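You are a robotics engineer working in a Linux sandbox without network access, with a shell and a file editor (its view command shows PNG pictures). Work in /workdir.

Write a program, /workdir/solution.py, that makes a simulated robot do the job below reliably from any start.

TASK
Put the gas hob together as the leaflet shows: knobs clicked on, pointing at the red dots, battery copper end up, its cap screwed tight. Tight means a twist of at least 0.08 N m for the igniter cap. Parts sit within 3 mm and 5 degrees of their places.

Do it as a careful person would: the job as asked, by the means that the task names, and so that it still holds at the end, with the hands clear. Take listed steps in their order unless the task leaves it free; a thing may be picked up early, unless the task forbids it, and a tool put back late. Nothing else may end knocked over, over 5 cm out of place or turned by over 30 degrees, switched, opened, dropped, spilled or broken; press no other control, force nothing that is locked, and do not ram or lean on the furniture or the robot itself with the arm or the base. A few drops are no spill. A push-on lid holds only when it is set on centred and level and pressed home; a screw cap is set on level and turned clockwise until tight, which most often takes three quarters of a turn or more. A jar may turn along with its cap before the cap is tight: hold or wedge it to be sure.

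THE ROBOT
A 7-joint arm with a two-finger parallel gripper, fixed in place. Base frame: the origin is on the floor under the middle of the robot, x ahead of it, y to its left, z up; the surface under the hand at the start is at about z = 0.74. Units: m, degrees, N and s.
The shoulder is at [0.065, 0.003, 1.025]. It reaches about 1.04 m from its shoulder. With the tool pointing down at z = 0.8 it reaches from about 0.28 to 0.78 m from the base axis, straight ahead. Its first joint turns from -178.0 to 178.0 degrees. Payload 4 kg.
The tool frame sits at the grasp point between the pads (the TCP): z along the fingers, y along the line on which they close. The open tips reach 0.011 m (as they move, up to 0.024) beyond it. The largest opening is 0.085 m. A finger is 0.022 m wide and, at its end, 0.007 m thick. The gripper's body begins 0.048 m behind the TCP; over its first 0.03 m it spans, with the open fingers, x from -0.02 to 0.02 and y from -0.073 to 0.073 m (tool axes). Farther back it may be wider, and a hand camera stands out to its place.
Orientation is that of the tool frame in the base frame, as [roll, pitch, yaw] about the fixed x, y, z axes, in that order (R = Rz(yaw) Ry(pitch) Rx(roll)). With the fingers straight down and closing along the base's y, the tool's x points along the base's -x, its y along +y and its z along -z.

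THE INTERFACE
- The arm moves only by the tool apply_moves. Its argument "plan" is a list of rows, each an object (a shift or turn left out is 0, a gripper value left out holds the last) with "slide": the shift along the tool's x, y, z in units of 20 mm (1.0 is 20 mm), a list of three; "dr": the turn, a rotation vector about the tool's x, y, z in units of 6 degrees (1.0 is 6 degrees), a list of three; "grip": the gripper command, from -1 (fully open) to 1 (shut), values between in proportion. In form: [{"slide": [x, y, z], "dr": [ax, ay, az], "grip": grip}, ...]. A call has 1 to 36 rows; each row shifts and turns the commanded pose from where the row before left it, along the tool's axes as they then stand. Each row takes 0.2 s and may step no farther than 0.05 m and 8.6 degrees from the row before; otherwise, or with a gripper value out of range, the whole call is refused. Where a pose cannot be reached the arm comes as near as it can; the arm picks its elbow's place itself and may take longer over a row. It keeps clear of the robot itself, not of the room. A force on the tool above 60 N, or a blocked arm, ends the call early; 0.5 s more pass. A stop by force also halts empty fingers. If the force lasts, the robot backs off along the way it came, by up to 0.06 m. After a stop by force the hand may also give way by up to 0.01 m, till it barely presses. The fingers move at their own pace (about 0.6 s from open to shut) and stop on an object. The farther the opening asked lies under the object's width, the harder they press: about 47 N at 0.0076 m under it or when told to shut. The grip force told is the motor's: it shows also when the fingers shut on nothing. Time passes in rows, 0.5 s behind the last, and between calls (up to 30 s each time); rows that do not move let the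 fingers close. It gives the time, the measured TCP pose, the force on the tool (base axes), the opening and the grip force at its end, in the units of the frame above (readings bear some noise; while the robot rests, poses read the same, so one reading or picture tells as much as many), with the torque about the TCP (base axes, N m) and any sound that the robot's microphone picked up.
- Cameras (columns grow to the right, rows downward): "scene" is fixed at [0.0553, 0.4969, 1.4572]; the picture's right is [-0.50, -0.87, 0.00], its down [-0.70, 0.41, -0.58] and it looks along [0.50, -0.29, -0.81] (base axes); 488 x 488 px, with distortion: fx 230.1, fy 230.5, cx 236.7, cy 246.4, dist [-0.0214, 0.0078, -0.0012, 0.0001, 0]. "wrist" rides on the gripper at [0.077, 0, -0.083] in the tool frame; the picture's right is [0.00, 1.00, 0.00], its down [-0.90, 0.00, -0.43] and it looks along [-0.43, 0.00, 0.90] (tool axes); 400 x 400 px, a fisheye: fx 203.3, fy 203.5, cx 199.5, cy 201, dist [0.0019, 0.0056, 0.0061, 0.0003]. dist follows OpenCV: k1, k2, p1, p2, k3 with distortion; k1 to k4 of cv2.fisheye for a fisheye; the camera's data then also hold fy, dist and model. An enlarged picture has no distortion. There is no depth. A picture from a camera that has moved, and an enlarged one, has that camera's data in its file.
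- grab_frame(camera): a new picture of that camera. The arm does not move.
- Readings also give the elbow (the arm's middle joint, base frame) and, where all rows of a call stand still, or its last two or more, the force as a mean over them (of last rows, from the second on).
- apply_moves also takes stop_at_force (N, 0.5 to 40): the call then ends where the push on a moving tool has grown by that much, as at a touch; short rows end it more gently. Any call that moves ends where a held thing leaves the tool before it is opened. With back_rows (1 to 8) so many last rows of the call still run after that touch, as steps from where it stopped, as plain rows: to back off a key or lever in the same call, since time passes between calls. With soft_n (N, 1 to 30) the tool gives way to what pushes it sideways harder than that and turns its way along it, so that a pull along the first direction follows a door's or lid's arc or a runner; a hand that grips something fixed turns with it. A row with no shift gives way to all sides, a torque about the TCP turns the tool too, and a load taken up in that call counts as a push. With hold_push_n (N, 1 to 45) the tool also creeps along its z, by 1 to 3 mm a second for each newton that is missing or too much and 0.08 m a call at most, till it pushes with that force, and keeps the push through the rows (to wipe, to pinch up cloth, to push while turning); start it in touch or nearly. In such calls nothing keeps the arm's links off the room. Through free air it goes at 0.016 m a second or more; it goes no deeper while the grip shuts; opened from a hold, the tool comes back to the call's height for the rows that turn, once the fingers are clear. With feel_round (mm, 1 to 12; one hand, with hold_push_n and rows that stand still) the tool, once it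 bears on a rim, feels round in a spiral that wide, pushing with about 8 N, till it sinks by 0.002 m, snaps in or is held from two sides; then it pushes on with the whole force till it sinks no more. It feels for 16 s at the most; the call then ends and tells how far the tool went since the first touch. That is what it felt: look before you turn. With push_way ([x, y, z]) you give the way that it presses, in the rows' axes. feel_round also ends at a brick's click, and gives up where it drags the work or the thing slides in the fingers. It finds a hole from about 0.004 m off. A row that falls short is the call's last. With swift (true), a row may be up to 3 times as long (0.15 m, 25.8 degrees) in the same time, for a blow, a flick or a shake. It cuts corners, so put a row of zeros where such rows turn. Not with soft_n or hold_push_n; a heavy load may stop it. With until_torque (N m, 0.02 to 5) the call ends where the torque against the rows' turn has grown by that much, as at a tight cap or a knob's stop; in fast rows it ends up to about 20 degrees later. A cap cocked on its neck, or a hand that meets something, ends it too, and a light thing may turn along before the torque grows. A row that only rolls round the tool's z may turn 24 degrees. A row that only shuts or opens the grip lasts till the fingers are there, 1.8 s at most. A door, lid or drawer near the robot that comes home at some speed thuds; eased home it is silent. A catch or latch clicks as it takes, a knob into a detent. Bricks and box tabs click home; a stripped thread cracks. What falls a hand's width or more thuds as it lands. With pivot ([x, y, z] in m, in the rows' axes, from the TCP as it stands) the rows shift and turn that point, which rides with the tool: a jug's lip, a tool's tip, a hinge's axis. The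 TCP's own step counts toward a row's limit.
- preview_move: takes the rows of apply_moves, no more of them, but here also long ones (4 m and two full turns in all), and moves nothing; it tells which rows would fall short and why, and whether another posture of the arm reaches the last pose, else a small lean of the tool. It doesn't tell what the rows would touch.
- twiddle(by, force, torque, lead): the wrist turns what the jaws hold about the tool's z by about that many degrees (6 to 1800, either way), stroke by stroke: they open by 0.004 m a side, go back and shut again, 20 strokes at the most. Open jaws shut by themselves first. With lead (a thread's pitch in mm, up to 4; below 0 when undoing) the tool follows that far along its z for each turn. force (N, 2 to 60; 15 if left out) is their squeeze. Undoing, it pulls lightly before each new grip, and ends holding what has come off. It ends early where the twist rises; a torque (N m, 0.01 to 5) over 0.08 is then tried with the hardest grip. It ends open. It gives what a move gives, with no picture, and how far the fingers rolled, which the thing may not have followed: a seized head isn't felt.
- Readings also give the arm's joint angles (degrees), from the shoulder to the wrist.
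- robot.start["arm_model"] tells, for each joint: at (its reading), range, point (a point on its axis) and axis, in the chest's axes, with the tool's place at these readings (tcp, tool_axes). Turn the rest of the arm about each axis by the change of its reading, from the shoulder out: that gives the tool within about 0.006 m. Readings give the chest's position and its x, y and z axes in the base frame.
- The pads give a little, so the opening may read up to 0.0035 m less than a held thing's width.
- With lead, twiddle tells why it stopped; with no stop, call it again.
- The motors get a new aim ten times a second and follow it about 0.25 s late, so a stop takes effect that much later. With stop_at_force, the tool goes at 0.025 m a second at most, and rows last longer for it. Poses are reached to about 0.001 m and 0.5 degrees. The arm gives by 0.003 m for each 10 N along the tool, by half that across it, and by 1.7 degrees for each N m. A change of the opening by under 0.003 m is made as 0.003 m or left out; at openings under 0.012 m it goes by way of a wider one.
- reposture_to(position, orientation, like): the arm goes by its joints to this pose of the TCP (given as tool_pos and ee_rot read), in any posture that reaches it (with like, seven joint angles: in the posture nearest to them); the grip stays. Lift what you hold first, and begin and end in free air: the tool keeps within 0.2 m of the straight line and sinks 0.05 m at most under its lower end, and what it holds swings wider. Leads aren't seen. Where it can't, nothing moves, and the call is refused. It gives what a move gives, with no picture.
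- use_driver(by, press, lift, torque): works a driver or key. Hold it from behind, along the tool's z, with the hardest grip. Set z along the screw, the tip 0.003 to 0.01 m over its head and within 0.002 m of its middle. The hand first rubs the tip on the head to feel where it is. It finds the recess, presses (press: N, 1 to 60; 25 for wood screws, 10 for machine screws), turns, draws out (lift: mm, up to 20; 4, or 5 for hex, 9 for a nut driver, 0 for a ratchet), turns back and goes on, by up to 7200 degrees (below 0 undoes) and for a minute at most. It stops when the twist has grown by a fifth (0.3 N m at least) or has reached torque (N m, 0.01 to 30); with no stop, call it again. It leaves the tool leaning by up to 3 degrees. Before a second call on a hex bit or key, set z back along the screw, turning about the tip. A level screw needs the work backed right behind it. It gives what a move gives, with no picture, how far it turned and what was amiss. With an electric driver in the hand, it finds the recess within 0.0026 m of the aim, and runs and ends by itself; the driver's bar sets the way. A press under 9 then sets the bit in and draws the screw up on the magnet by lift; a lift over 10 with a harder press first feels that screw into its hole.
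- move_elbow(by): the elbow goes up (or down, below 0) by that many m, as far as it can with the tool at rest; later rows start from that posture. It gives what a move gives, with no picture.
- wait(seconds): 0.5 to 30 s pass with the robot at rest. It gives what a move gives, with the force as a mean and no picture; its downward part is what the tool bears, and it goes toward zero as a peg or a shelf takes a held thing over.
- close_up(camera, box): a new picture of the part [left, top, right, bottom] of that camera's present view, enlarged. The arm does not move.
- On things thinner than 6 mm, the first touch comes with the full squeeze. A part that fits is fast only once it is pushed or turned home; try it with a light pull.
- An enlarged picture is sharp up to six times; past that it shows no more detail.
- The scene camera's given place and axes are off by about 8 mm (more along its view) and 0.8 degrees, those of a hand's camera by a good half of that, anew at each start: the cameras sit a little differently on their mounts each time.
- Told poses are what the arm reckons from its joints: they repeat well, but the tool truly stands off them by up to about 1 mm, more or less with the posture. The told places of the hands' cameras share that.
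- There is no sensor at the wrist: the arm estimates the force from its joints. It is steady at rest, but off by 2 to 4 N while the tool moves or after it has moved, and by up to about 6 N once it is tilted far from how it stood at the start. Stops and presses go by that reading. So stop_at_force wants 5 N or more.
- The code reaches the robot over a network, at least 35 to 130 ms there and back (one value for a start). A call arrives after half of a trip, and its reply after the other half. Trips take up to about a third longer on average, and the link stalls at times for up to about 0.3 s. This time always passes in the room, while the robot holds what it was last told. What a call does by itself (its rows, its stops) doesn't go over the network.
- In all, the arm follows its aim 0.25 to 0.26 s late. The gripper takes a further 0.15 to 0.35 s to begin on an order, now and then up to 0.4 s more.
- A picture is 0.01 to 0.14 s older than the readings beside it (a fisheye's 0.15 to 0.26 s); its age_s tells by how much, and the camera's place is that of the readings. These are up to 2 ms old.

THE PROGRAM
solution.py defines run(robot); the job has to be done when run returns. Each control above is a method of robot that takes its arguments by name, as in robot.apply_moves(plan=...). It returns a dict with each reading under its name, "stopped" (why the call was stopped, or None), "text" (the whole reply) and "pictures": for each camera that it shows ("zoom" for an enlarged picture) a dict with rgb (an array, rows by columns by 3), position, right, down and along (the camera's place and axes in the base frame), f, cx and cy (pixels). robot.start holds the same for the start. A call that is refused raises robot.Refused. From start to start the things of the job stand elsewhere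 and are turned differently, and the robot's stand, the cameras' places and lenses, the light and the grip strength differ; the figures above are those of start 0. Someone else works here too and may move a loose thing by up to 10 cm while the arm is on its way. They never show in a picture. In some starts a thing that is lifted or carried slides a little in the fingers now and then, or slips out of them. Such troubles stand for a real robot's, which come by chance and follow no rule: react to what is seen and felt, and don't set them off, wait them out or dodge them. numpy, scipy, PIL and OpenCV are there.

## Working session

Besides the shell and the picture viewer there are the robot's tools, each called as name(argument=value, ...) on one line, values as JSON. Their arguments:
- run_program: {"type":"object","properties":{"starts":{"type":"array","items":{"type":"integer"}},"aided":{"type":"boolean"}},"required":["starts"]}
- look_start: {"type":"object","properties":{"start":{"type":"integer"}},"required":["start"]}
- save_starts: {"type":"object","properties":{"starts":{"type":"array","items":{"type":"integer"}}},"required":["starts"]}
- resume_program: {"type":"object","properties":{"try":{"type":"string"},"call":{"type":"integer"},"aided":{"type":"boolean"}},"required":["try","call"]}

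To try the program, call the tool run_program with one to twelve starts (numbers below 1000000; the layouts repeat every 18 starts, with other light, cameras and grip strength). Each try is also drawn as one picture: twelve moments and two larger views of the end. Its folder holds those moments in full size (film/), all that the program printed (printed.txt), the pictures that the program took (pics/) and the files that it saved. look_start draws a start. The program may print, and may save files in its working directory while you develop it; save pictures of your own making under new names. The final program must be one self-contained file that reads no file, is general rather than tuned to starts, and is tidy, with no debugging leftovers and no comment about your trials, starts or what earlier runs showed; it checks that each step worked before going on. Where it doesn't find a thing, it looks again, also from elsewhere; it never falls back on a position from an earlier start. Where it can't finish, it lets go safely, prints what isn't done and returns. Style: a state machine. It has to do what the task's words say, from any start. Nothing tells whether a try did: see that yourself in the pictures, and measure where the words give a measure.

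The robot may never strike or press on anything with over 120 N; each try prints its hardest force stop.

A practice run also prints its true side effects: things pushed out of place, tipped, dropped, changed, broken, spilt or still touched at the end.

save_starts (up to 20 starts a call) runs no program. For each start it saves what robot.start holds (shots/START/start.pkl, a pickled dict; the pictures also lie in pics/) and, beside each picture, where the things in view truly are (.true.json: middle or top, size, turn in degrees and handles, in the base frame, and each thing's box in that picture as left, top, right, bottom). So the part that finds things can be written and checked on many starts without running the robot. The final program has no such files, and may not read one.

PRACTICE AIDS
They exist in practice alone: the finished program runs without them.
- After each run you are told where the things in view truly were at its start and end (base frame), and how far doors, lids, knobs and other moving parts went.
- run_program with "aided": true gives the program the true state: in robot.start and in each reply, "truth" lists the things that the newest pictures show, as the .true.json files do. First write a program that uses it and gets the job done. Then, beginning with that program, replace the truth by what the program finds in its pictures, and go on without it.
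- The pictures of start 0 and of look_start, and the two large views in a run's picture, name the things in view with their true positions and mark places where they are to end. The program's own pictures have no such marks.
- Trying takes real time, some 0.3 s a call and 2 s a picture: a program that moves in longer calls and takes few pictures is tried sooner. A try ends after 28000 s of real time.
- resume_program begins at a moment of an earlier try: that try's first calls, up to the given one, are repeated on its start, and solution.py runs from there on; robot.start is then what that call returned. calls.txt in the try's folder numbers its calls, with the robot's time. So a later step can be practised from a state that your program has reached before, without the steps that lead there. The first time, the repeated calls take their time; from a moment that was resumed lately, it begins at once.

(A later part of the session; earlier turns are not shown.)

View /workdir/tmp/m.png

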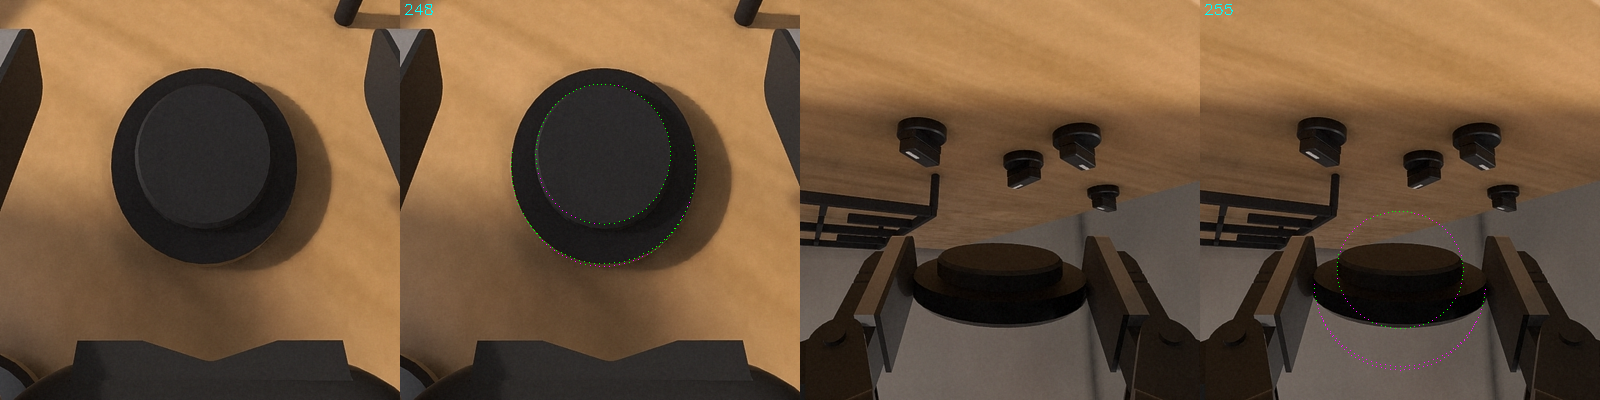

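```bash
cd /workdir && wc -l src/*.py && cat build.sh
```

```text
   94 src/a_head.py
  192 src/b_shapes.py
  154 src/c_arm.py
  225 src/d_vision.py
   29 src/dev_log.py
   38 src/dev_trace.py
  199 src/e_parts.py
   87 src/f_plan.py
   95 src/g_scene.py
  320 src/h_job.py
 1433 total
#!/bin/sh
# usage: build.sh [final]
cd /workdir
if [ "$1" = final ]; then cat src/[a-z]_*.py > solution.py; else cat src/[a-z]_*.py src/dev_log.py src/dev_trace.py $1 > solution.py; fi
python -c "import ast;ast.parse(open('solution.py').read())" && wc -l solution.py
```

```bash
cd /workdir && cat src/a_head.py src/b_shapes.py src/c_arm.py
```

```text
"""Puts the gas hob together in the leaflet's order: crowns, caps, battery, igniter cap, knobs,
grates, trivet.

Every thing is modelled as a few prisms. The one model serves to find the thing in a picture, to
measure it on the table, in the fingers and in its place, and to keep the hand clear of it.
Lengths are in metres (the shapes in millimetres), angles in degrees, poses are 4 x 4 matrices.
"""
from collections import Counter, namedtuple
from copy import copy
from dataclasses import dataclass, replace
from enum import Enum, auto
from functools import lru_cache
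from itertools import product

import cv2
import numpy as np
from scipy import ndimage
from scipy.spatial import ConvexHull
from scipy.spatial.transform import Rotation

MM = 0.001
TABLE_Z = 0.740
PLATE_Z = 0.810


# ---------------------------------------------------------------- poses

def about(axis, degrees):
    """The rotation matrix for a turn about "x", "y" or "z"."""
    c, s = np.cos(np.radians(degrees)), np.sin(np.radians(degrees))
    return np.array({"x": [[1, 0, 0], [0, c, -s], [0, s, c]],
                     "y": [[c, 0, s], [0, 1, 0], [-s, 0, c]],
                     "z": [[c, -s, 0], [s, c, 0], [0, 0, 1]]}[axis])


def pose(position=(0, 0, 0), rotation=np.eye(3)):
    matrix = np.eye(4)
    matrix[:3, :3], matrix[:3, 3] = rotation, position
    return matrix


def upright(x, y, z, yaw=0.0):
    return pose((x, y, z), about("z", yaw))


def inverse(frame):
    return pose(-frame[:3, 3] @ frame[:3, :3], frame[:3, :3].T)


def transform(frame, points):
    return np.asarray(points) @ frame[:3, :3].T + frame[:3, 3]


def nudged(frame, change):
    """The pose shifted by change[:3] and turned by the vector change[3:] (radians), base axes."""
    turn = Rotation.from_rotvec(change[3:]).as_matrix()
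    return pose(frame[:3, 3] + change[:3], turn @ frame[:3, :3])


def raised(frame, height):
    return pose((0, 0, height)) @ frame


def at_height(frame, z):
    return raised(frame, z - frame[2, 3])


def yaw_of(frame):
    return np.degrees(np.arctan2(frame[1, 0], frame[0, 0]))


def tilt_of(frame):
    return np.degrees(np.arccos(np.clip(frame[2, 2], -1, 1)))


def wrap(degrees, period=360):
    return (degrees + period / 2) % period - period / 2


def apart(a, b):
    """The level distance between two poses."""
    return np.linalg.norm(a[:2, 3] - b[:2, 3])


def turn_between(a, b):
    """The rotation vector (degrees, in a's axes) that turns pose a into pose b."""
    return Rotation.from_matrix(a[:3, :3].T @ b[:3, :3]).as_rotvec(degrees=True)


def between(a, b, share):
    turn = Rotation.from_rotvec(turn_between(a, b) * share, degrees=True).as_matrix()
    return pose(a[:3, 3] + (b[:3, 3] - a[:3, 3]) * share, a[:3, :3] @ turn)


# ---------------------------------------------------------------- shapes

RING = np.array([about("z", angle)[0] for angle in range(0, 360, 20)])


def disc(radius, z0, z1, x=0, y=0, bore=None):
    """An upright cylinder, or a ring if it has a bore (millimetres)."""
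    return (x, y, (z0 + z1) / 2, 0, 0, (z1 - z0) / 2, radius, radius - bore if bore else 1e6, 0)


def circle(radius, z, x=0, y=0):
    return disc(radius, z, z, x, y)


def block(x0, x1, y0, y1, z0, z1, yaw=0):
    """A box (millimetres), turned by yaw about the body's z."""
    x, y, _ = about("z", yaw) @ [(x0 + x1) / 2, (y0 + y1) / 2, 0]
    return (x, y, (z0 + z1) / 2, abs(x1 - x0) / 2, abs(y1 - y0) / 2, (z1 - z0) / 2, 0, 1e6, yaw)


class Body:
    """A rigid shape made of discs and blocks, with points along its level edges."""

    def __init__(self, prisms, marks=None, spacing=2.0, plain=False, sides=None):
        """The marks, where given, are the prisms whose edges show in pictures. Of a plain body only
        the outline shows. The sides are those of a disc so tall that they show as lines.
        """
        table = np.array(prisms, float)
        self.middle, self.half = table[:, 0:3] * MM, table[:, 3:6] * MM
        self.radius, self.wall = table[:, 6] * MM, table[:, 7] * MM
        self.cos, self.sin = np.cos(np.radians(table[:, 8])), np.sin(np.radians(table[:, 8]))
        outlines = [self._outline(prism, spacing) for prism in marks or prisms]
        outlines += [self._sides(sides, spacing)] if sides else []
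        self.edges, self.tangents, self.normals = (np.concatenate(part) for part in zip(*outlines))
        self.plain, self.frame = plain, None
        self.height = (self.middle[:, 2] + self.half[:, 2]).max()
        self.span = (np.hypot(*self.middle[:, :2].T) + np.hypot(*self.half[:, :2].T)
                     + self.radius).max()

    @staticmethod
    def _outline(prism, spacing):
        x, y, z, half_x, half_y, half_z, radius, wall, yaw = prism
        points, tangents = [], []
        for r in [r for r in (radius, radius - wall) if r > 0]:
            count = max(16, int(2 * np.pi * r / spacing))
            for angle in np.arange(count) * 2 * np.pi / count:
                points.append((r * np.cos(angle), r * np.sin(angle), 0))
                tangents.append((-np.sin(angle), np.cos(angle), 0))
        if not radius:
            corners = np.array([(1, 1, 0), (-1, 1, 0), (-1, -1, 0), (1, -1, 0)]) * (half_x, half_y, 0)
            for a, b in zip(corners, np.roll(corners, 1, axis=0)):
                length = np.linalg.norm(b - a)
                count = max(2, int(length / spacing))
                points += [a + (b - a) * (i + 0.5) / count for i in range(count)]
                tangents += [(b - a) / length] * count
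        levels = sorted({z - half_z, z + half_z})
        points = [transform(upright(x, y, level, yaw), points) for level in levels]
        tangents = np.tile(tangents @ about("z", yaw).T, (len(levels), 1))
        return np.concatenate(points) * MM, tangents, np.zeros_like(tangents)

    @staticmethod
    def _sides(prism, spacing):
        z, half_z, radius = prism[2], prism[5], prism[6]
        levels = np.arange(z - half_z + spacing, z + half_z, spacing)
        points = np.array([point + (0, 0, level) for level in levels for point in radius * RING])
        return points * MM, np.tile((0, 0, 1.0), (len(points), 1)), np.tile(RING, (len(levels), 1))

    def resting(self, rotation, middle):
        """The pose in which the body, so turned, rests on z = 0 with a point of it over the origin."""
        x, y, _ = rotation @ middle
        return pose((-x, -y, -(self.edges @ rotation[2]).min()), rotation)

    def laid(self, frame):
        """The same shape, lying in that pose."""
        body = copy(self)
        body.frame, body.edges = frame, transform(frame, self.edges)
        body.tangents, body.normals = self.tangents @ frame[:3, :3].T, self.normals @ frame[:3, :3].T
        body.height, body.span = body.edges[:, 2].max(), np.hypot(*body.edges[:, :2].T).max()
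        return body

    def distance(self, points):
        """How far the points (in the body's frame) lie outside of it; below zero inside."""
        if self.frame is not None:
            points = transform(inverse(self.frame), points)
        offset = points[..., None, :] - self.middle
        dx = np.abs(offset[..., 0] * self.cos + offset[..., 1] * self.sin) - self.half[:, 0]
        dy = np.abs(offset[..., 1] * self.cos - offset[..., 0] * self.sin) - self.half[:, 1]
        side = (np.hypot(np.maximum(dx, 0), np.maximum(dy, 0))
                + np.minimum(np.maximum(dx, dy), 0) - self.radius)
        side = np.maximum(side, -side - self.wall)
        up = np.abs(offset[..., 2]) - self.half[:, 2]
        return (np.hypot(np.maximum(side, 0), np.maximum(up, 0))
                + np.minimum(np.maximum(side, up), 0)).min(axis=-1)


Placed = namedtuple("Placed", "body pose")


def distance_to(things, points):
    """The distance of each point (base frame) to the nearest of the things."""
    nearest = np.full(points.shape[:-1], 1.0)
    for thing in things:
        local = transform(inverse(thing.pose), points)
        near = np.linalg.norm(local, axis=-1) < thing.body.span + thing.body.height + 0.04
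        nearest[near] = np.minimum(nearest[near], thing.body.distance(local[near]))
    return nearest


# The hob's frame: the middle of its top plate, x to the back, y away from the knobs.
BURNERS = (("large", -73, 145), ("medium", 73, 145), ("medium", 73, -55), ("small", -73, -55))
CROWN_RADIUS = {"large": 30, "medium": 26, "small": 21}
SPINDLES = tuple((x, -205) for x in (61, 0, -61, -122))
TUBE = (122, -205)
GRATE_MIDDLES = ((0, 145), (0, -55))
FEET = tuple(product((-141, 141), (-91, 91)))


def hob_body():
    prisms, marks = [block(-160, 160, -250, 250, -70, 0), disc(10.4, 0, 12, *TUBE, bore=7.6)], []
    for size, x, y in BURNERS:
        r = CROWN_RADIUS[size]
        pin = (r + 7) / np.sqrt(2)
        prisms += [disc(r + 2, 0, 10, x, y, bore=r - 7.3), disc(2.5, 0, 19, x + pin, y - pin)]
        marks += [circle(r + 22, 0.3, x, y), circle(r + 2, 10, x, y)]
    for x, y in SPINDLES:
        prisms.append(disc(3, 0, 13, x, y))
        marks += [circle(12.1, 1, x, y), circle(2.85, 0.2, x, y - 26.1)]
    cups = [disc(7.5, 0, 5, x + dx, y + dy, bore=4.7) for (x, y), (dx, dy) in product(GRATE_MIDDLES, FEET)]
    return Body(prisms + cups, [*marks, *cups, disc(10.4, 0, 12, *TUBE)], 2.5)


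def grate_body():
    bars = [block(-143.5, 143.5, y - 3, y + 3, 34, 42) for y in (-90.5, 90.5)]
    bars += [block(x - 3, x + 3, -88, 88, 34, 42) for x in (-140.5, 0, 140.5)]
    for side in (-1, 1):
        bars += [block(x - 3, x + 3, side * 23, side * 88, 34, 42) for x in (-73, 73)]
        bars += [block(side * a, side * b, -3, 3, 34, 42) for a, b in ((3, 50), (96, 138))]
    return Body(bars + [disc(3.5, 0, 34, x, y) for x, y in FEET], spacing=5.0, plain=True)


def trivet_body():
    plate = [disc(50, 7, 12, bore=43.9), disc(28, 7, 12, bore=16.8)]
    plate += [block(28, 44, -2.5, 2.5, 7, 12, yaw) for yaw in range(0, 360, 60)]
    return Body([*plate, disc(22, 0, 7, bore=16.8)], [*plate, circle(22, 0)], 2.5)


def crown_body(r):
    bore = r - 11.65
    return Body([disc(r, 12, 19, bore=r - 6.6), disc(r, 8, 12, bore=bore), disc(r - 8, 0, 8, bore=bore)],
                [disc(r, 8.3, 19), circle(r - 5.6, 19), circle(r - 6.6, 18), disc(bore, 0, 12), circle(r - 8, 0)])


def cap_body(r):
    return Body([disc(r, 6, 12.7), disc(r - 1.6, 6, 14), disc(r - 9, 0, 6)],
                [disc(r, 7.3, 12.7), circle(r - 1.6, 14), circle(r - 9, 0)], 1.5)


def battery_body():
    return Body([disc(7, 0.3, 35.8), disc(7, 35.8, 48.4), circle(2.8, 50.2)],
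                spacing=1.0, sides=disc(7, 1, 48))


def igniter_cap_body():
    return Body([disc(15, 0.5, 29.3), disc(8.1, 30, 33)], spacing=1.5, sides=disc(15, 1, 29))


def knob_body():
    return Body([disc(17, 0.2, 6.6), block(-15.7, 15.7, -6, 6, 7, 22.7), block(3, 15, -1.3, 1.3, 23, 23),
                 circle(4, 0)], spacing=1.0)


def tip_reach(opening):
    """How far the fingertips reach beyond the TCP: they swing on 57 mm links."""
    return np.sqrt(0.05715 ** 2 - (opening / 2 - 0.0064) ** 2) - 0.0333


@lru_cache(maxsize=None)
def hand_body(opening_mm):
    """The gripper with its cameras and the wrist, in the tool frame."""
    gap, tip = opening_mm / 2, tip_reach(opening_mm * MM) / MM
    prisms = [block(-37, 37, -50, 50, -140, -78), block(-55, -37, -20, 20, -120, -80),
              block(30, 90, -47, 47, -170, -135), disc(46, -350, -140)]
    for side in (-1, 1):
        for half_x, inner, outer, back, front in (
                (11, gap, gap + 7, tip - 12, tip), (11, gap, gap + 11, tip - 24, tip - 12),
                (11, gap, gap + 16, tip - 38, tip - 24), (14, gap, gap + 26, tip - 46, tip - 38),
                (19, 0.7 * gap, gap + 29, -48, tip - 44), (20, 0.3 * gap, 55 + 0.43 * gap, -78, -48)):
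            prisms.append(block(-half_x, half_x, side * inner, side * outer, back, front))
    return Body(prisms + [block(60, 90, -16, 16, -120, -86)], spacing=6.0)


HOB = hob_body()


# ---------------------------------------------------------------- the arm

SHOULDER = np.array([0.06, 0.0, 1.025])
UPPER_ARM, FOREARM, WRIST_TO_TCP = 0.4208, 0.3143, 0.3095
WIDE_OPEN = 0.085


def attitude(heading, lean=0.0):
    """Fingers down, the camera toward the heading; a lean swings the fingertips that way too."""
    return about("z", heading) @ np.diag([1.0, -1.0, -1.0]) @ about("y", lean)


def heading_of(tool):
    return np.degrees(np.arctan2(tool[0, 1], -tool[1, 1]))


def lean_of(tool):
    return np.degrees(np.arctan2(tool[2, 0], -tool[2, 2]))


def bearing_of(point):
    return np.degrees(np.arctan2(point[1] - SHOULDER[1], point[0] - SHOULDER[0]))


def joints_for(tool):
    """The joint angles for a tool pose with the elbow up, or None if it is out of reach."""
    wrist = tool[:3, 3] - WRIST_TO_TCP * tool[:3, 2] - SHOULDER
    bend = (wrist @ wrist - UPPER_ARM ** 2 - FOREARM ** 2) / (2 * UPPER_ARM * FOREARM)
    if abs(bend) > 1:
        return None
    elbow = np.arccos(bend)
    shoulder = (np.arctan2(np.hypot(*wrist[:2]), wrist[2])
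                - np.arctan2(FOREARM * np.sin(elbow), UPPER_ARM + FOREARM * bend))
    swing, shoulder, elbow = np.degrees([np.arctan2(wrist[1], wrist[0]), shoulder, elbow])
    hand = (about("z", swing) @ about("y", shoulder + elbow)).T @ tool[:3, :3] @ about("z", 180)
    twist, nod, roll = np.degrees([np.arctan2(hand[1, 2], hand[0, 2]), np.arccos(hand[2, 2]),
                                   np.arctan2(hand[2, 1], -hand[2, 0])])
    return np.array([swing, shoulder, 0.0, elbow, -twist, nod, -roll])


def within_reach(tool):
    """Whether the arm takes this pose with room to spare in every joint."""
    angles = joints_for(tool)
    return (angles is not None and angles[1] > -5 and 22 < angles[3] < 141
            and abs(angles[4]) < 120 and 12 < angles[5] < 113 and abs(angles[6]) < 150)


def straight(start, end, step=0.035):
    """The poses of a straight move, one for each row."""
    count = max(np.linalg.norm(end[:3, 3] - start[:3, 3]) / step,
                np.linalg.norm(turn_between(start, end)) / 8, 1)
    count = int(np.ceil(count))
    return [between(start, end, (row + 1) / count) for row in range(count)]


def round_the_shoulder(start, end):
    """The poses of a swing round the shoulder. It draws in early and reaches out late."""
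    def polar(tool):
        bearing = bearing_of(tool[:3, 3])
        return np.array([bearing, wrap(heading_of(tool) - bearing), tool[2, 3], lean_of(tool),
                         np.linalg.norm(tool[:2, 3] - SHOULDER[:2])])

    a, b = polar(start), polar(end)
    poses = []
    for share in np.linspace(0, 1, 201)[1:-1]:
        outward = share ** 4 if b[4] > a[4] else 1 - (1 - share) ** 4
        bearing, heading, z, lean, radius = a + (b - a) * [share, share, share, outward, outward]
        x, y, _ = SHOULDER + about("z", bearing) @ [radius, 0, 0]
        poses.append(pose((x, y, z), attitude(bearing + heading, lean)))
    kept = [start]
    for tool, following in zip(poses, poses[1:] + [end]):
        if len(straight(kept[-1], following)) > 1:
            kept.append(tool)
    return kept[1:] + [end]


class Arm:
    """The robot's controls in terms of poses, with its newest readings.

    Rows count from the commanded pose, which isn't told; "aim" keeps track of it.
    """

    def __init__(self, robot):
        self.robot = robot
        self.asked_opening = WIDE_OPEN
        self.heard = ""
        self._note(robot.start)

    def _note(self, reply, aim=None):
        turn = Rotation.from_euler("xyz", reply["ee_rot"], degrees=True)
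        self.pose = pose(reply["tool_pos"], turn.as_matrix())
        self.opening = reply["gripper_width"]
        self.joints = np.array(reply["joint angles"])
        self.stopped = reply["stopped"] or ""
        self.heard += f" {reply.get('heard', '')}"
        self.aim = between(aim, self.pose, 0.3) if aim is not None and self.is_at(aim, 3 * MM) else self.pose

    def is_at(self, tool, tolerance):
        return (np.linalg.norm((tool - self.pose)[:3, 3]) < tolerance
                and np.linalg.norm(turn_between(tool, self.pose)) < tolerance / MM)

    def follow(self, waypoints, step=0.035, rest=2, **options):
        """Goes straight from pose to pose. Tells whether it got through without a stop."""
        path = [self.aim]
        for waypoint in waypoints:
            if not np.allclose(waypoint, path[-1]):
                path += straight(path[-1], waypoint, step)
        path += [path[-1]] * rest
        rows = [{"slide": ((b - a)[:3, 3] @ a[:3, :3] / 0.02).tolist(),
                 "dr": (turn_between(a, b) / 6).tolist(),
                 "grip": 1 - 2 * self.asked_opening / WIDE_OPEN} for a, b in zip(path, path[1:])]
        for first in range(0, len(rows), 36):
            end = path[min(first + 36, len(rows))]
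            self._note(self.robot.apply_moves(plan=rows[first:first + 36], **options), end)
            if self.stopped or not self.is_at(end, 10 * MM):
                return False
        return True

    def travel(self, goal, height=PLATE_Z + 0.1):
        """Rises to the height, swings over and comes down on the goal."""
        def straightened(tool):
            plumb = pose(tool[:3, 3], attitude(heading_of(tool)))
            return plumb if abs(lean_of(tool)) > 25 and within_reach(plumb) else tool

        start, end = (at_height(tool, max(tool[2, 3], height)) for tool in (self.aim, goal))
        swing = round_the_shoulder(straightened(start), straightened(end))
        return self.follow([start, straightened(start), *swing, end, goal])

    def rise(self, height):
        return self.follow([raised(self.aim, height)], step=0.015)

    def lower(self, goal):
        """Lines up over the goal and comes down gently. Tells whether it got there untouched."""
        return self.follow([at_height(goal, self.aim[2, 3]), goal], 4 * MM, 0, stop_at_force=6)

    def press(self, force, **options):
        """Pushes straight down."""
        self.follow([], rest=12, hold_push_n=force, push_way=(-self.aim[2, :3]).tolist(), **options)

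    def set_opening(self, opening):
        self.asked_opening = float(np.clip(opening, 0, WIDE_OPEN))
        self.follow([], rest=3)

    def twiddle(self, **options):
        self._note(self.robot.twiddle(**options))
        self.asked_opening = self.opening

    def reposture(self, tool):
        """Goes to the pose by the joints, with the elbow up."""
        angles = Rotation.from_matrix(tool[:3, :3]).as_euler("xyz", degrees=True)
        self._note(self.robot.reposture_to(position=tool[:3, 3].tolist(), orientation=angles.tolist(),
                                           like=joints_for(tool).tolist()), tool)
```

```bash
cd /workdir && cat src/d_vision.py src/e_parts.py
```

```text
# ---------------------------------------------------------------- seeing

FAINTEST_EDGE = 0.02
Fit = namedtuple("Fit", "pose support shown mount_change")


def edge_field(rgb):
    """For each pixel the squared colour slope as a complex number, so that its sign drops out.

    Changes of tint count more than changes of brightness, which shadows also make.
    """
    smooth, level = cv2.GaussianBlur(rgb, (0, 0), 1), cv2.GaussianBlur(rgb, (0, 0), 5) + 20
    slope = (cv2.Sobel(smooth, -1, 1, 0) + 1j * cv2.Sobel(smooth, -1, 0, 1)) / (8 * level)
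    grey = slope.mean(axis=2)
    return grey ** 2 + 9 * ((slope - grey[..., None]) ** 2).mean(axis=2)


def sample(image, pixels):
    """The image's values at a 2-d array of pixels, each given as column + 1j * row."""
    if np.iscomplexobj(image):
        return sample(image.real, pixels) + 1j * sample(image.imag, pixels)
    return cv2.remap(np.ascontiguousarray(image, np.float32), pixels.real.astype(np.float32),
                     pixels.imag.astype(np.float32), cv2.INTER_CUBIC, None, cv2.BORDER_REPLICATE)


class View:
    """An enlarged picture of the hand's camera, and where camera and hand were."""

    def __init__(self, picture, camera, hand):
        self.rgb = np.asarray(picture["rgb"], np.float32)
        self.focal, self.centre = picture["f"], complex(picture["cx"], picture["cy"])
        self.camera, self.hand = camera, hand
        self.field = edge_field(self.rgb)

    def project(self, points, mount_change=np.eye(4)):
        local = transform(inverse(self.camera @ mount_change), points)
        depth = np.maximum(local[..., 2], MM)
        return self.centre + self.focal * (local[..., 0] + 1j * local[..., 1]) / depth

    def contains(self, pixels):
        rows, columns = self.field.shape
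        return (abs(pixels.real - columns / 2) < columns / 2 - 4) & (abs(pixels.imag - rows / 2) < rows / 2 - 4)

    def pixel_size(self, point):
        return max(transform(inverse(self.camera), point)[2], 0.05) / self.focal

    def sees(self, points, things, margin):
        """Whether the way from each point to the camera stays clear of the things."""
        toward = self.camera[:3, 3] - points
        lengths = np.linalg.norm(toward, axis=1, keepdims=True)
        shares = np.minimum(np.r_[0.8, 1.6, 2.5:30:2, 30:130:4] * MM, lengths - 0.03) / lengths
        return distance_to(things, points[:, None] + toward[:, None] * shares[..., None]).min(axis=1) > margin

    def edges_of(self, thing, others=()):
        """The numbers of the thing's edge points that show, and their share of all that could."""
        body = thing.body
        sight = body.edges - transform(inverse(thing.pose), self.camera[:3, 3])
        sight /= np.linalg.norm(sight, axis=1, keepdims=True)
        slant = np.linalg.norm(np.cross(sight, body.tangents), axis=1)
        grazed = abs((sight * body.normals).sum(axis=1)) < slant * np.sin(np.pi / len(RING))
        sharp = np.flatnonzero((slant > 0.3) & grazed)
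        points = transform(thing.pose, body.edges)
        framed = sharp[self.contains(self.project(points[sharp]))]
        chosen = framed[::len(framed) // 500 + 1]
        if body.plain:
            chosen = chosen[body.distance(body.edges[chosen] + 2 * MM * sight[chosen]) > -0.1 * MM]
        facing = chosen[self.sees(points[chosen], [thing], -0.15 * MM)]
        shown = facing[self.sees(points[facing], [self.hand, *others], 0.7 * MM)]
        return shown, len(framed) / len(sharp) * len(shown) / max(len(facing), 1)

    def outline(self, thing, chosen, mount_change=np.eye(4)):
        """The pixels of the chosen edge points, and the edges' unit normals there."""
        points, tangents = thing.body.edges[chosen], thing.body.tangents[chosen]
        pixels = self.project(transform(thing.pose, points), mount_change)
        along = self.project(transform(thing.pose, points + tangents * 0.1 * MM), mount_change) - pixels
        return pixels, 1j * along / np.maximum(abs(along), 1e-9)

    def nearest_edges(self, pixels, normals, reach):
        """How far along each normal (pixels) a like-directed edge lies; nan where none does."""
        offsets = np.linspace(-reach, reach, 2 * int(2 * reach) + 1)
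        field = sample(self.field, pixels[:, None] + normals[:, None] * offsets)
        strength = np.sqrt(np.maximum((field * normals[:, None].conj() ** 2).real, 0))
        left, middle, right = strength[:, :-2], strength[:, 1:-1], strength[:, 2:]
        peaks = (middle >= left) & (middle > right) & (middle > FAINTEST_EDGE)
        best = np.argmax(peaks * np.sqrt(middle) * (1 - 0.6 * abs(offsets[1:-1]) / reach), axis=1)
        left, middle, right, found = (a[np.arange(len(best)), best] for a in (left, middle, right, peaks))
        between_samples = (right - left) / np.maximum(4 * middle - 2 * left - 2 * right, 1e-9)
        return np.where(found, offsets[best + 1] + between_samples * (offsets[1] - offsets[0]), np.nan)

    def colours_at(self, points):
        pixels = self.project(points)
        return sample(self.rgb, pixels.reshape(len(pixels), -1)).reshape(*pixels.shape, 3)


def freedom(shift=0.0, lift=0.0, tilt=0.0, yaw=0.0):
    """How far a pose may be off, as six spreads (given in millimetres and degrees)."""
    return np.r_[np.array([shift, shift, lift]) * MM, np.radians([tilt, tilt, yaw])]


def align(views, thing, spread, others=(), reach=3 * MM, mount_spread=np.zeros(6), axes=np.eye(3)):
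    """Moves a thing's model (and, if it is free, the camera's mount) onto the pictures' edges.

    The spread counts along the axes. The support is the share of the shown edge points that have
    an edge at their place in the end.
    """
    spreads = np.r_[spread, mount_spread]
    free = np.eye(12)[spreads > 0]
    state = np.zeros(len(free))
    chosen, shown = zip(*(view.edges_of(thing, others) for view in views))
    pairs = [(view, points) for view, points in zip(views, chosen) if len(points) > 10]
    if not pairs:
        return Fit(thing.pose, 0.0, 0.0, np.eye(4))
    sizes = [view.pixel_size(transform(thing.pose, thing.body.edges[points]).mean(axis=0))
             for view, points in pairs]
    noise = np.concatenate([np.full(len(points), max(0.25 * MM / size, 0.5))
                            for (_, points), size in zip(pairs, sizes)])

    def poses(state):
        change = state @ free * spreads
        return nudged(thing.pose, np.r_[axes @ change[:3], axes @ change[3:6]]), nudged(np.eye(4), change[6:])

    def outlines(state):
        moved, mount_change = poses(state)
        return [view.outline(Placed(thing.body, moved), points, mount_change) for view, points in pairs]

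    def gaps(outlines, reach):
        return np.concatenate([view.nearest_edges(*outline, max(reach / size, 2.0)) for (view, _),
                               outline, size in zip(pairs, outlines, sizes)]) / noise

    for reach in np.geomspace(reach, 0.7 * MM, 6):
        now = outlines(state)
        wanted = gaps(now, reach)
        found = np.isfinite(wanted)
        pixels, normals = np.concatenate(now, axis=1)
        moves = [np.concatenate(outlines(state + step), axis=1)[0] - pixels for step in 0.01 * np.eye(len(free))]
        slopes = ((np.array(moves) * normals.conj()).real / (0.01 * noise)).T[found]
        step = np.zeros(len(free))
        for softness in (reach / (0.7 * MM) * 2.0 ** -np.arange(3)).clip(min=1.0).repeat(2):
            weights = 20 * len(pairs) / len(noise) / (1 + ((wanted[found] - slopes @ step) / softness) ** 2)
            step = np.linalg.solve(slopes.T * weights @ slopes + np.eye(len(free)),
                                   slopes.T * weights @ wanted[found] - state)
        state += step
    moved, mount_change = poses(state)
    return Fit(moved, np.mean(abs(gaps(outlines(state), 0.7 * MM)) < 2), max(shown), mount_change)


def candidates(view, body, face, period, window, half_width, least_score):
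    """Upright poses round the window's pose at which the edges of the body's face stand out.

    The face is the height of a level face; its edges repeat after the period (0: it is round).
    """
    top = window[:3, 3] + (0, 0, face)
    pitch = max(view.pixel_size(top), body.span / 70, half_width / (150 if period else 280), 0.5 * MM)
    steps = np.arange(-half_width, half_width, pitch)
    grid = top + np.stack([*np.meshgrid(steps, steps), np.zeros((len(steps),) * 2)], axis=-1)
    pixels = view.project(grid)
    framed = view.contains(pixels).astype(np.float32)
    fineness = pitch / view.pixel_size(top)
    field = edge_field(sample(cv2.GaussianBlur(view.rgb, (0, 0), 0.4 * fineness), pixels).clip(0))
    field *= framed / (abs(field) + 4 * FAINTEST_EDGE ** 2)

    on_face = abs(body.edges[:, 2] - face) < 1.8 * MM
    points, tangents = (array[on_face, :2] @ (1, 1j) for array in (body.edges, body.tangents))
    radius = int(abs(points).max() / pitch) + 2
    yaws = np.arange(0, period, np.degrees(2 / radius)) if period else [0.0]
    best, best_yaw = np.zeros(framed.shape), np.zeros(framed.shape)
    for yaw in yaws:
        turn = np.exp(1j * np.radians(yaw))
        cells = tuple(np.rint(part + radius).astype(int) for part in
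                      ((points * turn / pitch).imag, (points * turn / pitch).real))
        stencil = np.zeros((2 * radius + 1,) * 2, np.complex64)
        np.add.at(stencil, cells, -(tangents * turn) ** 2)
        real, imaginary, seen = (cv2.filter2D(a, -1, b, borderType=cv2.BORDER_CONSTANT) for a, b in (
            (field.real, stencil.real), (field.imag, stencil.imag), (framed, abs(stencil))))
        score = (real + imaginary) / np.maximum(seen, 0.7 * abs(stencil).sum())
        best_yaw[score > best] = yaw
        best = np.maximum(best, score)
    peaks = np.argwhere((best == ndimage.maximum_filter(best, 5)) & (best > least_score))
    peaks = sorted(map(tuple, peaks), key=lambda cell: -best[cell])
    return [upright(*grid[cell][:2], window[2, 3], best_yaw[cell]) for cell in peaks[:40]]


def patches(view, window, half_width, ground, known):
    """The middle and area of each patch round the window's pose that is not ground, nor a known thing."""
    pitch = 2 * MM
    steps = np.arange(-half_width, half_width, pitch)
    grid = window[:3, 3] + np.stack([*np.meshgrid(steps, steps), np.zeros((len(steps),) * 2)], axis=-1)
    on_ground = view.contains(view.project(grid)) & (distance_to([ground], grid) < MM)
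    if not on_ground.any():
        return []
    colours = view.colours_at(grid) + 10
    tints = colours / colours.sum(axis=-1, keepdims=True)
    odd = on_ground & (np.linalg.norm(tints - np.median(tints[on_ground], axis=0), axis=-1) > 0.06)
    odd[odd] = view.sees(grid[odd], [view.hand, *known], 2 * MM)
    odd = ndimage.binary_opening(ndimage.binary_fill_holes(ndimage.binary_closing(odd)), np.ones((4, 4)))
    labels, count = ndimage.label(odd)
    cells = [grid[labels == label + 1] for label in range(count)]
    return [(points.mean(axis=0), len(points) * pitch ** 2) for points in cells]


class Eye:
    """The hand's camera."""

    def __init__(self, robot, arm):
        self.robot, self.arm = robot, arm
        self.lens = robot.start["pictures"]["wrist"]
        axes = np.column_stack([self.lens[axis] for axis in ("right", "down", "along")])
        self.mount = inverse(arm.pose) @ pose(self.lens["position"], Rotation.from_matrix(axes).as_matrix())

    def look(self, *spots):
        """An enlarged picture that takes in the spots, each a point and a level radius round it."""
        camera = self.arm.pose @ self.mount
        local = transform(inverse(camera), np.concatenate([point + radius * RING for point, radius in spots]))
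        aside = np.maximum(np.hypot(*local[:, :2].T), 1e-9)
        pixels = (self.lens["f"] * local[:, :2] * (np.arctan2(aside, local[:, 2]) / aside)[:, None]
                  + (self.lens["cx"], self.lens["cy"]))
        size = len(self.lens["rgb"])
        low, high = pixels.min(axis=0).clip(0, size), pixels.max(axis=0).clip(0, size)
        half = max((high - low).max() / 2, size / 12)
        middle = ((low + high) / 2).clip(half, size - half)
        reply = self.robot.close_up(camera="wrist", box=[int(v) for v in (*middle - half, *middle + half)])
        hand = Placed(hand_body(round(self.arm.opening / MM)), self.arm.pose)
        return View(reply["pictures"]["zoom"], camera, hand)


# ---------------------------------------------------------------- the parts

@dataclass(frozen=True)
class Paint:
    """The colour of a ring (millimetres) on top of a part, in terms that the light leaves alone.

    Warmth is red against blue, redness is red against green.
    """
    radius: float
    z: float
    warmth: tuple = (-1, 1)
    redness: tuple = (-1, 1)

    def shows(self, view, where):
        red, green, blue = view.colours_at(transform(where, (self.radius * RING + (0, 0, self.z)) * MM)).T
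        return all(np.mean((low < value) & (value < high)) > 0.7 for value, (low, high) in (
            ((red - blue) / (red + blue + 20), self.warmth), ((red - green) / (red + green + 20), self.redness)))


@dataclass(frozen=True)
class Pinch:
    """A way to take a part, in its own frame (millimetres). The fingers close across the yaw.

    A leaning pad stands on one corner; where it meets the part, its end has risen by "rise".
    """
    width: float
    tip_z: float
    rise: float
    spare: float = 16      # how much wider than the part the fingers open
    yaw: float = 0
    back: float = 0        # how far behind the part's middle they close
    leans: tuple = (0, 10, -10, 20, -20, 30, -30, 35, 40, 45, 50)
    cost: float = 0        # how much less it is liked than the part's best pinch
    drop: float = 0        # how far over its place the part is when the fingertips meet the seat

    def grasp(self, lean):
        """The tool's pose in the part's frame."""
        axes, side = attitude(0, lean), -1 if lean < 0 else 1
        behind = side * min(11, self.rise / np.tan(np.radians(max(abs(lean), 1))))
        corner = np.array([-self.back - behind, 0, self.tip_z]) * MM
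        tcp = corner - axes @ (-side * 11 * MM, 0, tip_reach(self.width * MM))
        return upright(0, 0, 0, self.yaw) @ pose(tcp, axes)


@dataclass(frozen=True, eq=False)
class Kind:
    name: str
    body: Body
    face: float            # the height of the face by which it is found (millimetres)
    period: int            # the turn after which it is the same again; 0 if it is round
    least_support: float
    paint: Paint
    pinches: tuple
    heavy: bool = False
    righting: float = 0    # for a fallen part, the turn about y that sets it up

    def turns(self, frame):
        """The poses that are as good as this one."""
        return [frame @ upright(0, 0, 0, yaw) for yaw in range(0, 360, self.period or 15)]


GREY = (-0.2, 0.2)
CROWNS = {size: Kind(f"{size} crown", crown_body(r), 19, 0, 0.68, Paint(r - 3, 19, (0.15, 1)),
                     (Pinch(2 * r, 4.5, 2.4, drop=3.5), Pinch(2 * r, 10.5, 2.4, cost=5)))
          for size, r in CROWN_RADIUS.items()}
CAPS = {size: Kind(f"{size} cap", cap_body(r + 1), 13.3, 0, 0.58, Paint(r - 4, 14, GREY),
                   (Pinch(2 * r + 2, 3.5, 2, drop=2.8), Pinch(2 * r + 2, 7.5, 2, cost=5)))
        for size, r in CROWN_RADIUS.items()}
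BATTERY = Kind("battery", battery_body(), 49.3, 0, 0.72, Paint(5, 48.4, (0.35, 1), (0.15, 0.4)),
               (Pinch(14, 27, 2, spare=20, drop=10), Pinch(14, 39, 2, spare=20, cost=5)))
IGNITER_CAP = Kind("igniter cap", igniter_cap_body(), 31.2, 0, 0.65, Paint(4, 33, redness=(0.35, 1)),
                   (Pinch(30, 9, 6), Pinch(30, 19, 3, cost=4)))
KNOB = Kind("knob", knob_body(), 6.6, 360, 0.55, Paint(5, 23, GREY),
            tuple(Pinch(width, tip_z, rise, yaw=yaw, cost=cost + more)
                  for width, yaw, cost in ((12, 0, 0), (12, 180, 0), (31.4, 90, 8), (31.4, 270, 8))
                  for tip_z, rise, more in ((9, 4, 0), (14, 2, 5))))
GRATE = Kind("grate", grate_body(), 42, 180, 0.62, Paint(0.5, 42, GREY),
             (*(Pinch(30, 22, 3, spare=20, yaw=yaw, leans=(0,)) for yaw in (45, 135)),
              *(Pinch(6, 22, 4, spare=24, yaw=yaw, back=20, leans=(10, 20, 30, 40)) for yaw in (0, 90))),
             heavy=True)
TRIVET = Kind("trivet", trivet_body(), 12, 60, 0.6, Paint(22, 12, GREY),
              (Pinch(56, 2, 2, spare=7), Pinch(56, 4.5, 3, spare=7, cost=3)))


def fallen(kind, tipped, righting, middle, width, depth, yaw=0, length=None):
    """A kind as it lies when it has tipped over toward -x by so many degrees.

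    It is taken across the width, "depth" under the point "middle" of its axis, or by its ends if
    it has a length (millimetres).
    """
    frame = kind.body.resting(about("y", -tipped) @ about("z", yaw), (0, 0, middle * MM))
    tip_z = transform(frame, (0, 0, middle * MM))[2] / MM - depth
    pinches = [Pinch(width, tip_z, 0, leans=range(-30, 67, 4)), Pinch(width, tip_z, 0, yaw=180)]
    pinches += [Pinch(length, tip_z, 2, yaw=yaw, cost=4) for yaw in (90, 270) if length]
    return replace(kind, body=kind.body.laid(frame), pinches=tuple(pinches), righting=righting,
                   period=kind.period % 360 if tipped == 180 else 360, least_support=0.7)


FALLEN = {
    **{CROWNS[size]: (fallen(CROWNS[size], 180, 112, 13.5, 2 * r, 4), fallen(CROWNS[size], 90, 60, 13.5, 2 * r, 7))
       for size, r in CROWN_RADIUS.items()},
    **{CAPS[size]: (fallen(CAPS[size], 180, 112, 10, 2 * r + 2, 2.5), fallen(CAPS[size], 90, 60, 10, 2 * r + 2, 7))
       for size, r in CROWN_RADIUS.items()},
    BATTERY: (fallen(BATTERY, 180, 90, 25, 14, 5), fallen(BATTERY, 90, 90, 25, 14, 5.5, length=50)),
    IGNITER_CAP: (fallen(IGNITER_CAP, 180, 90, 16, 30, 7), fallen(IGNITER_CAP, 90, 90, 16, 30, 9, length=33)),
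    KNOB: (fallen(KNOB, 180, 70, 3.5, 34, 9, 90), fallen(KNOB, 124.5, 100, 3.5, 34, 8, 90),
           fallen(KNOB, 94, 75, 3.5, 34, 8, 180)),
    TRIVET: (fallen(TRIVET, 180, 112, 9.5, 56, 1.2),),
    GRATE: ()}


@dataclass(eq=False)
class Part:
    kind: Kind
    pose: np.ndarray
    quality: float = 1.0
    screwed: bool = False

    @property
    def body(self):
        return self.kind.body

    def overlaps(self, other):
        return apart(self.pose, other.pose) < 0.8 * sum(min(part.body.span, 0.1) for part in (self, other))


class Fastening(Enum):
    """How a part is made fast. The value is the most that the hand may lean for it."""
    NONE, CLICK, SCREW = 40, 20, 0


@dataclass(frozen=True)
class Step:
    """One part's place in the hob's frame. Heights count from there (millimetres)."""
    kind: Kind
    x: float
    y: float
    z: float
    entry: float           # the height at which the part first meets its seat
    yaw: float = 0
    fastening: Fastening = Fastening.NONE
    rest: float = 0        # the height at which it rests until it is fastened

    def seat(self, hob):
        return hob @ upright(self.x * MM, self.y * MM, self.z * MM, self.yaw)


STEPS = (*(Step(CROWNS[size], x, y, 2, entry=8) for size, x, y in BURNERS),
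         *(Step(CAPS[size], x, y, 14.7, entry=6) for size, x, y in BURNERS),
         Step(BATTERY, *TUBE, -25, entry=37),
         Step(IGNITER_CAP, *TUBE, 1, entry=10.6, fastening=Fastening.SCREW, rest=5.1),
         *(Step(KNOB, x, y, 2.0, entry=10, yaw=-90, fastening=Fastening.CLICK, rest=1.1) for x, y in SPINDLES),
         *(Step(GRATE, x, y, 0, entry=5) for x, y in GRATE_MIDDLES),
         Step(TRIVET, *BURNERS[-1][1:], 34.3, entry=7, yaw=30))


def along_the_pointer(view, knob):
    """The knob's pose turned to where its white pointer shows, or None if none does."""
    shifts = np.array([(x, y, 0) for x, y in product(range(-2, 3), repeat=2)]) * MM
    turned = [knob @ upright(0, 0, 0, yaw) for yaw in range(0, 360, 6)]
    stripes = np.array([[(x, y, 23) for x in (5, 7, 9, 11, 13)] for y in (-3.8, 0, 3.8)]) * MM
    points = shifts[:, None, None, None] + [transform(frame, stripes) for frame in turned]
    left, pointer, right = np.moveaxis(view.colours_at(points)[..., 2], 2, 0)
    contrast = ((pointer - np.maximum(left, right)) / (pointer + 20)).mean(axis=-1)
    shift, turn = np.unravel_index(contrast.argmax(), contrast.shape)
    return pose(shifts[shift]) @ turned[turn] if contrast.max() > 0.45 else None


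def recognise(view, kind, window, half_width, others):
    """The upright parts of a kind that show round the window's pose, on its level."""
    guesses = candidates(view, kind.body, kind.face * MM, kind.period % 360, window, half_width, 0.25)
    guesses = [guess for guess in guesses if kind.paint.shows(view, guess)][:12]
    if kind is KNOB:
        guesses = [along_the_pointer(view, guess) for guess in guesses]
    fits = [align([view], Part(kind, guess), freedom(3, yaw=4), others)
            for guess in guesses if guess is not None]
    return [Part(kind, fit.pose, fit.support * min(fit.shown / 0.9, 1)) for fit in fits
            if fit.shown > 0.6 and fit.support > kind.least_support]


def recognise_fallen(view, kind, patch, area, others):
    """The fallen parts that would explain a patch on the table. They count as less likely."""
    camera, found = view.camera[:3, 3], []
    for lying in FALLEN[kind]:
        edges = lying.body.edges
        if not 0.5 < area / ConvexHull(edges[:, :2]).volume < 2.5:
            continue
        middle = (edges.min(axis=0) + edges.max(axis=0)) / 2
        seen = patch + (camera - patch) * middle[2] / (camera - patch)[2]
        guesses = [upright(*seen, yaw) @ pose(-middle) for yaw in range(0, lying.period or 1, 20)]
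        fits = [align([view], Part(lying, guess), freedom(5, yaw=10), others, 7 * MM) for guess in guesses]
        fits = [align([view], Part(lying, fit.pose), freedom(3, yaw=4), others)
                for fit in sorted(fits, key=lambda fit: -fit.support)[:3]]
        found += [Part(lying, fit.pose, fit.support - 0.08) for fit in fits
                  if fit.shown > 0.6 and fit.support > lying.least_support
                  and distance_to(others, transform(fit.pose, edges)).min() > -2 * MM]
    return found
```

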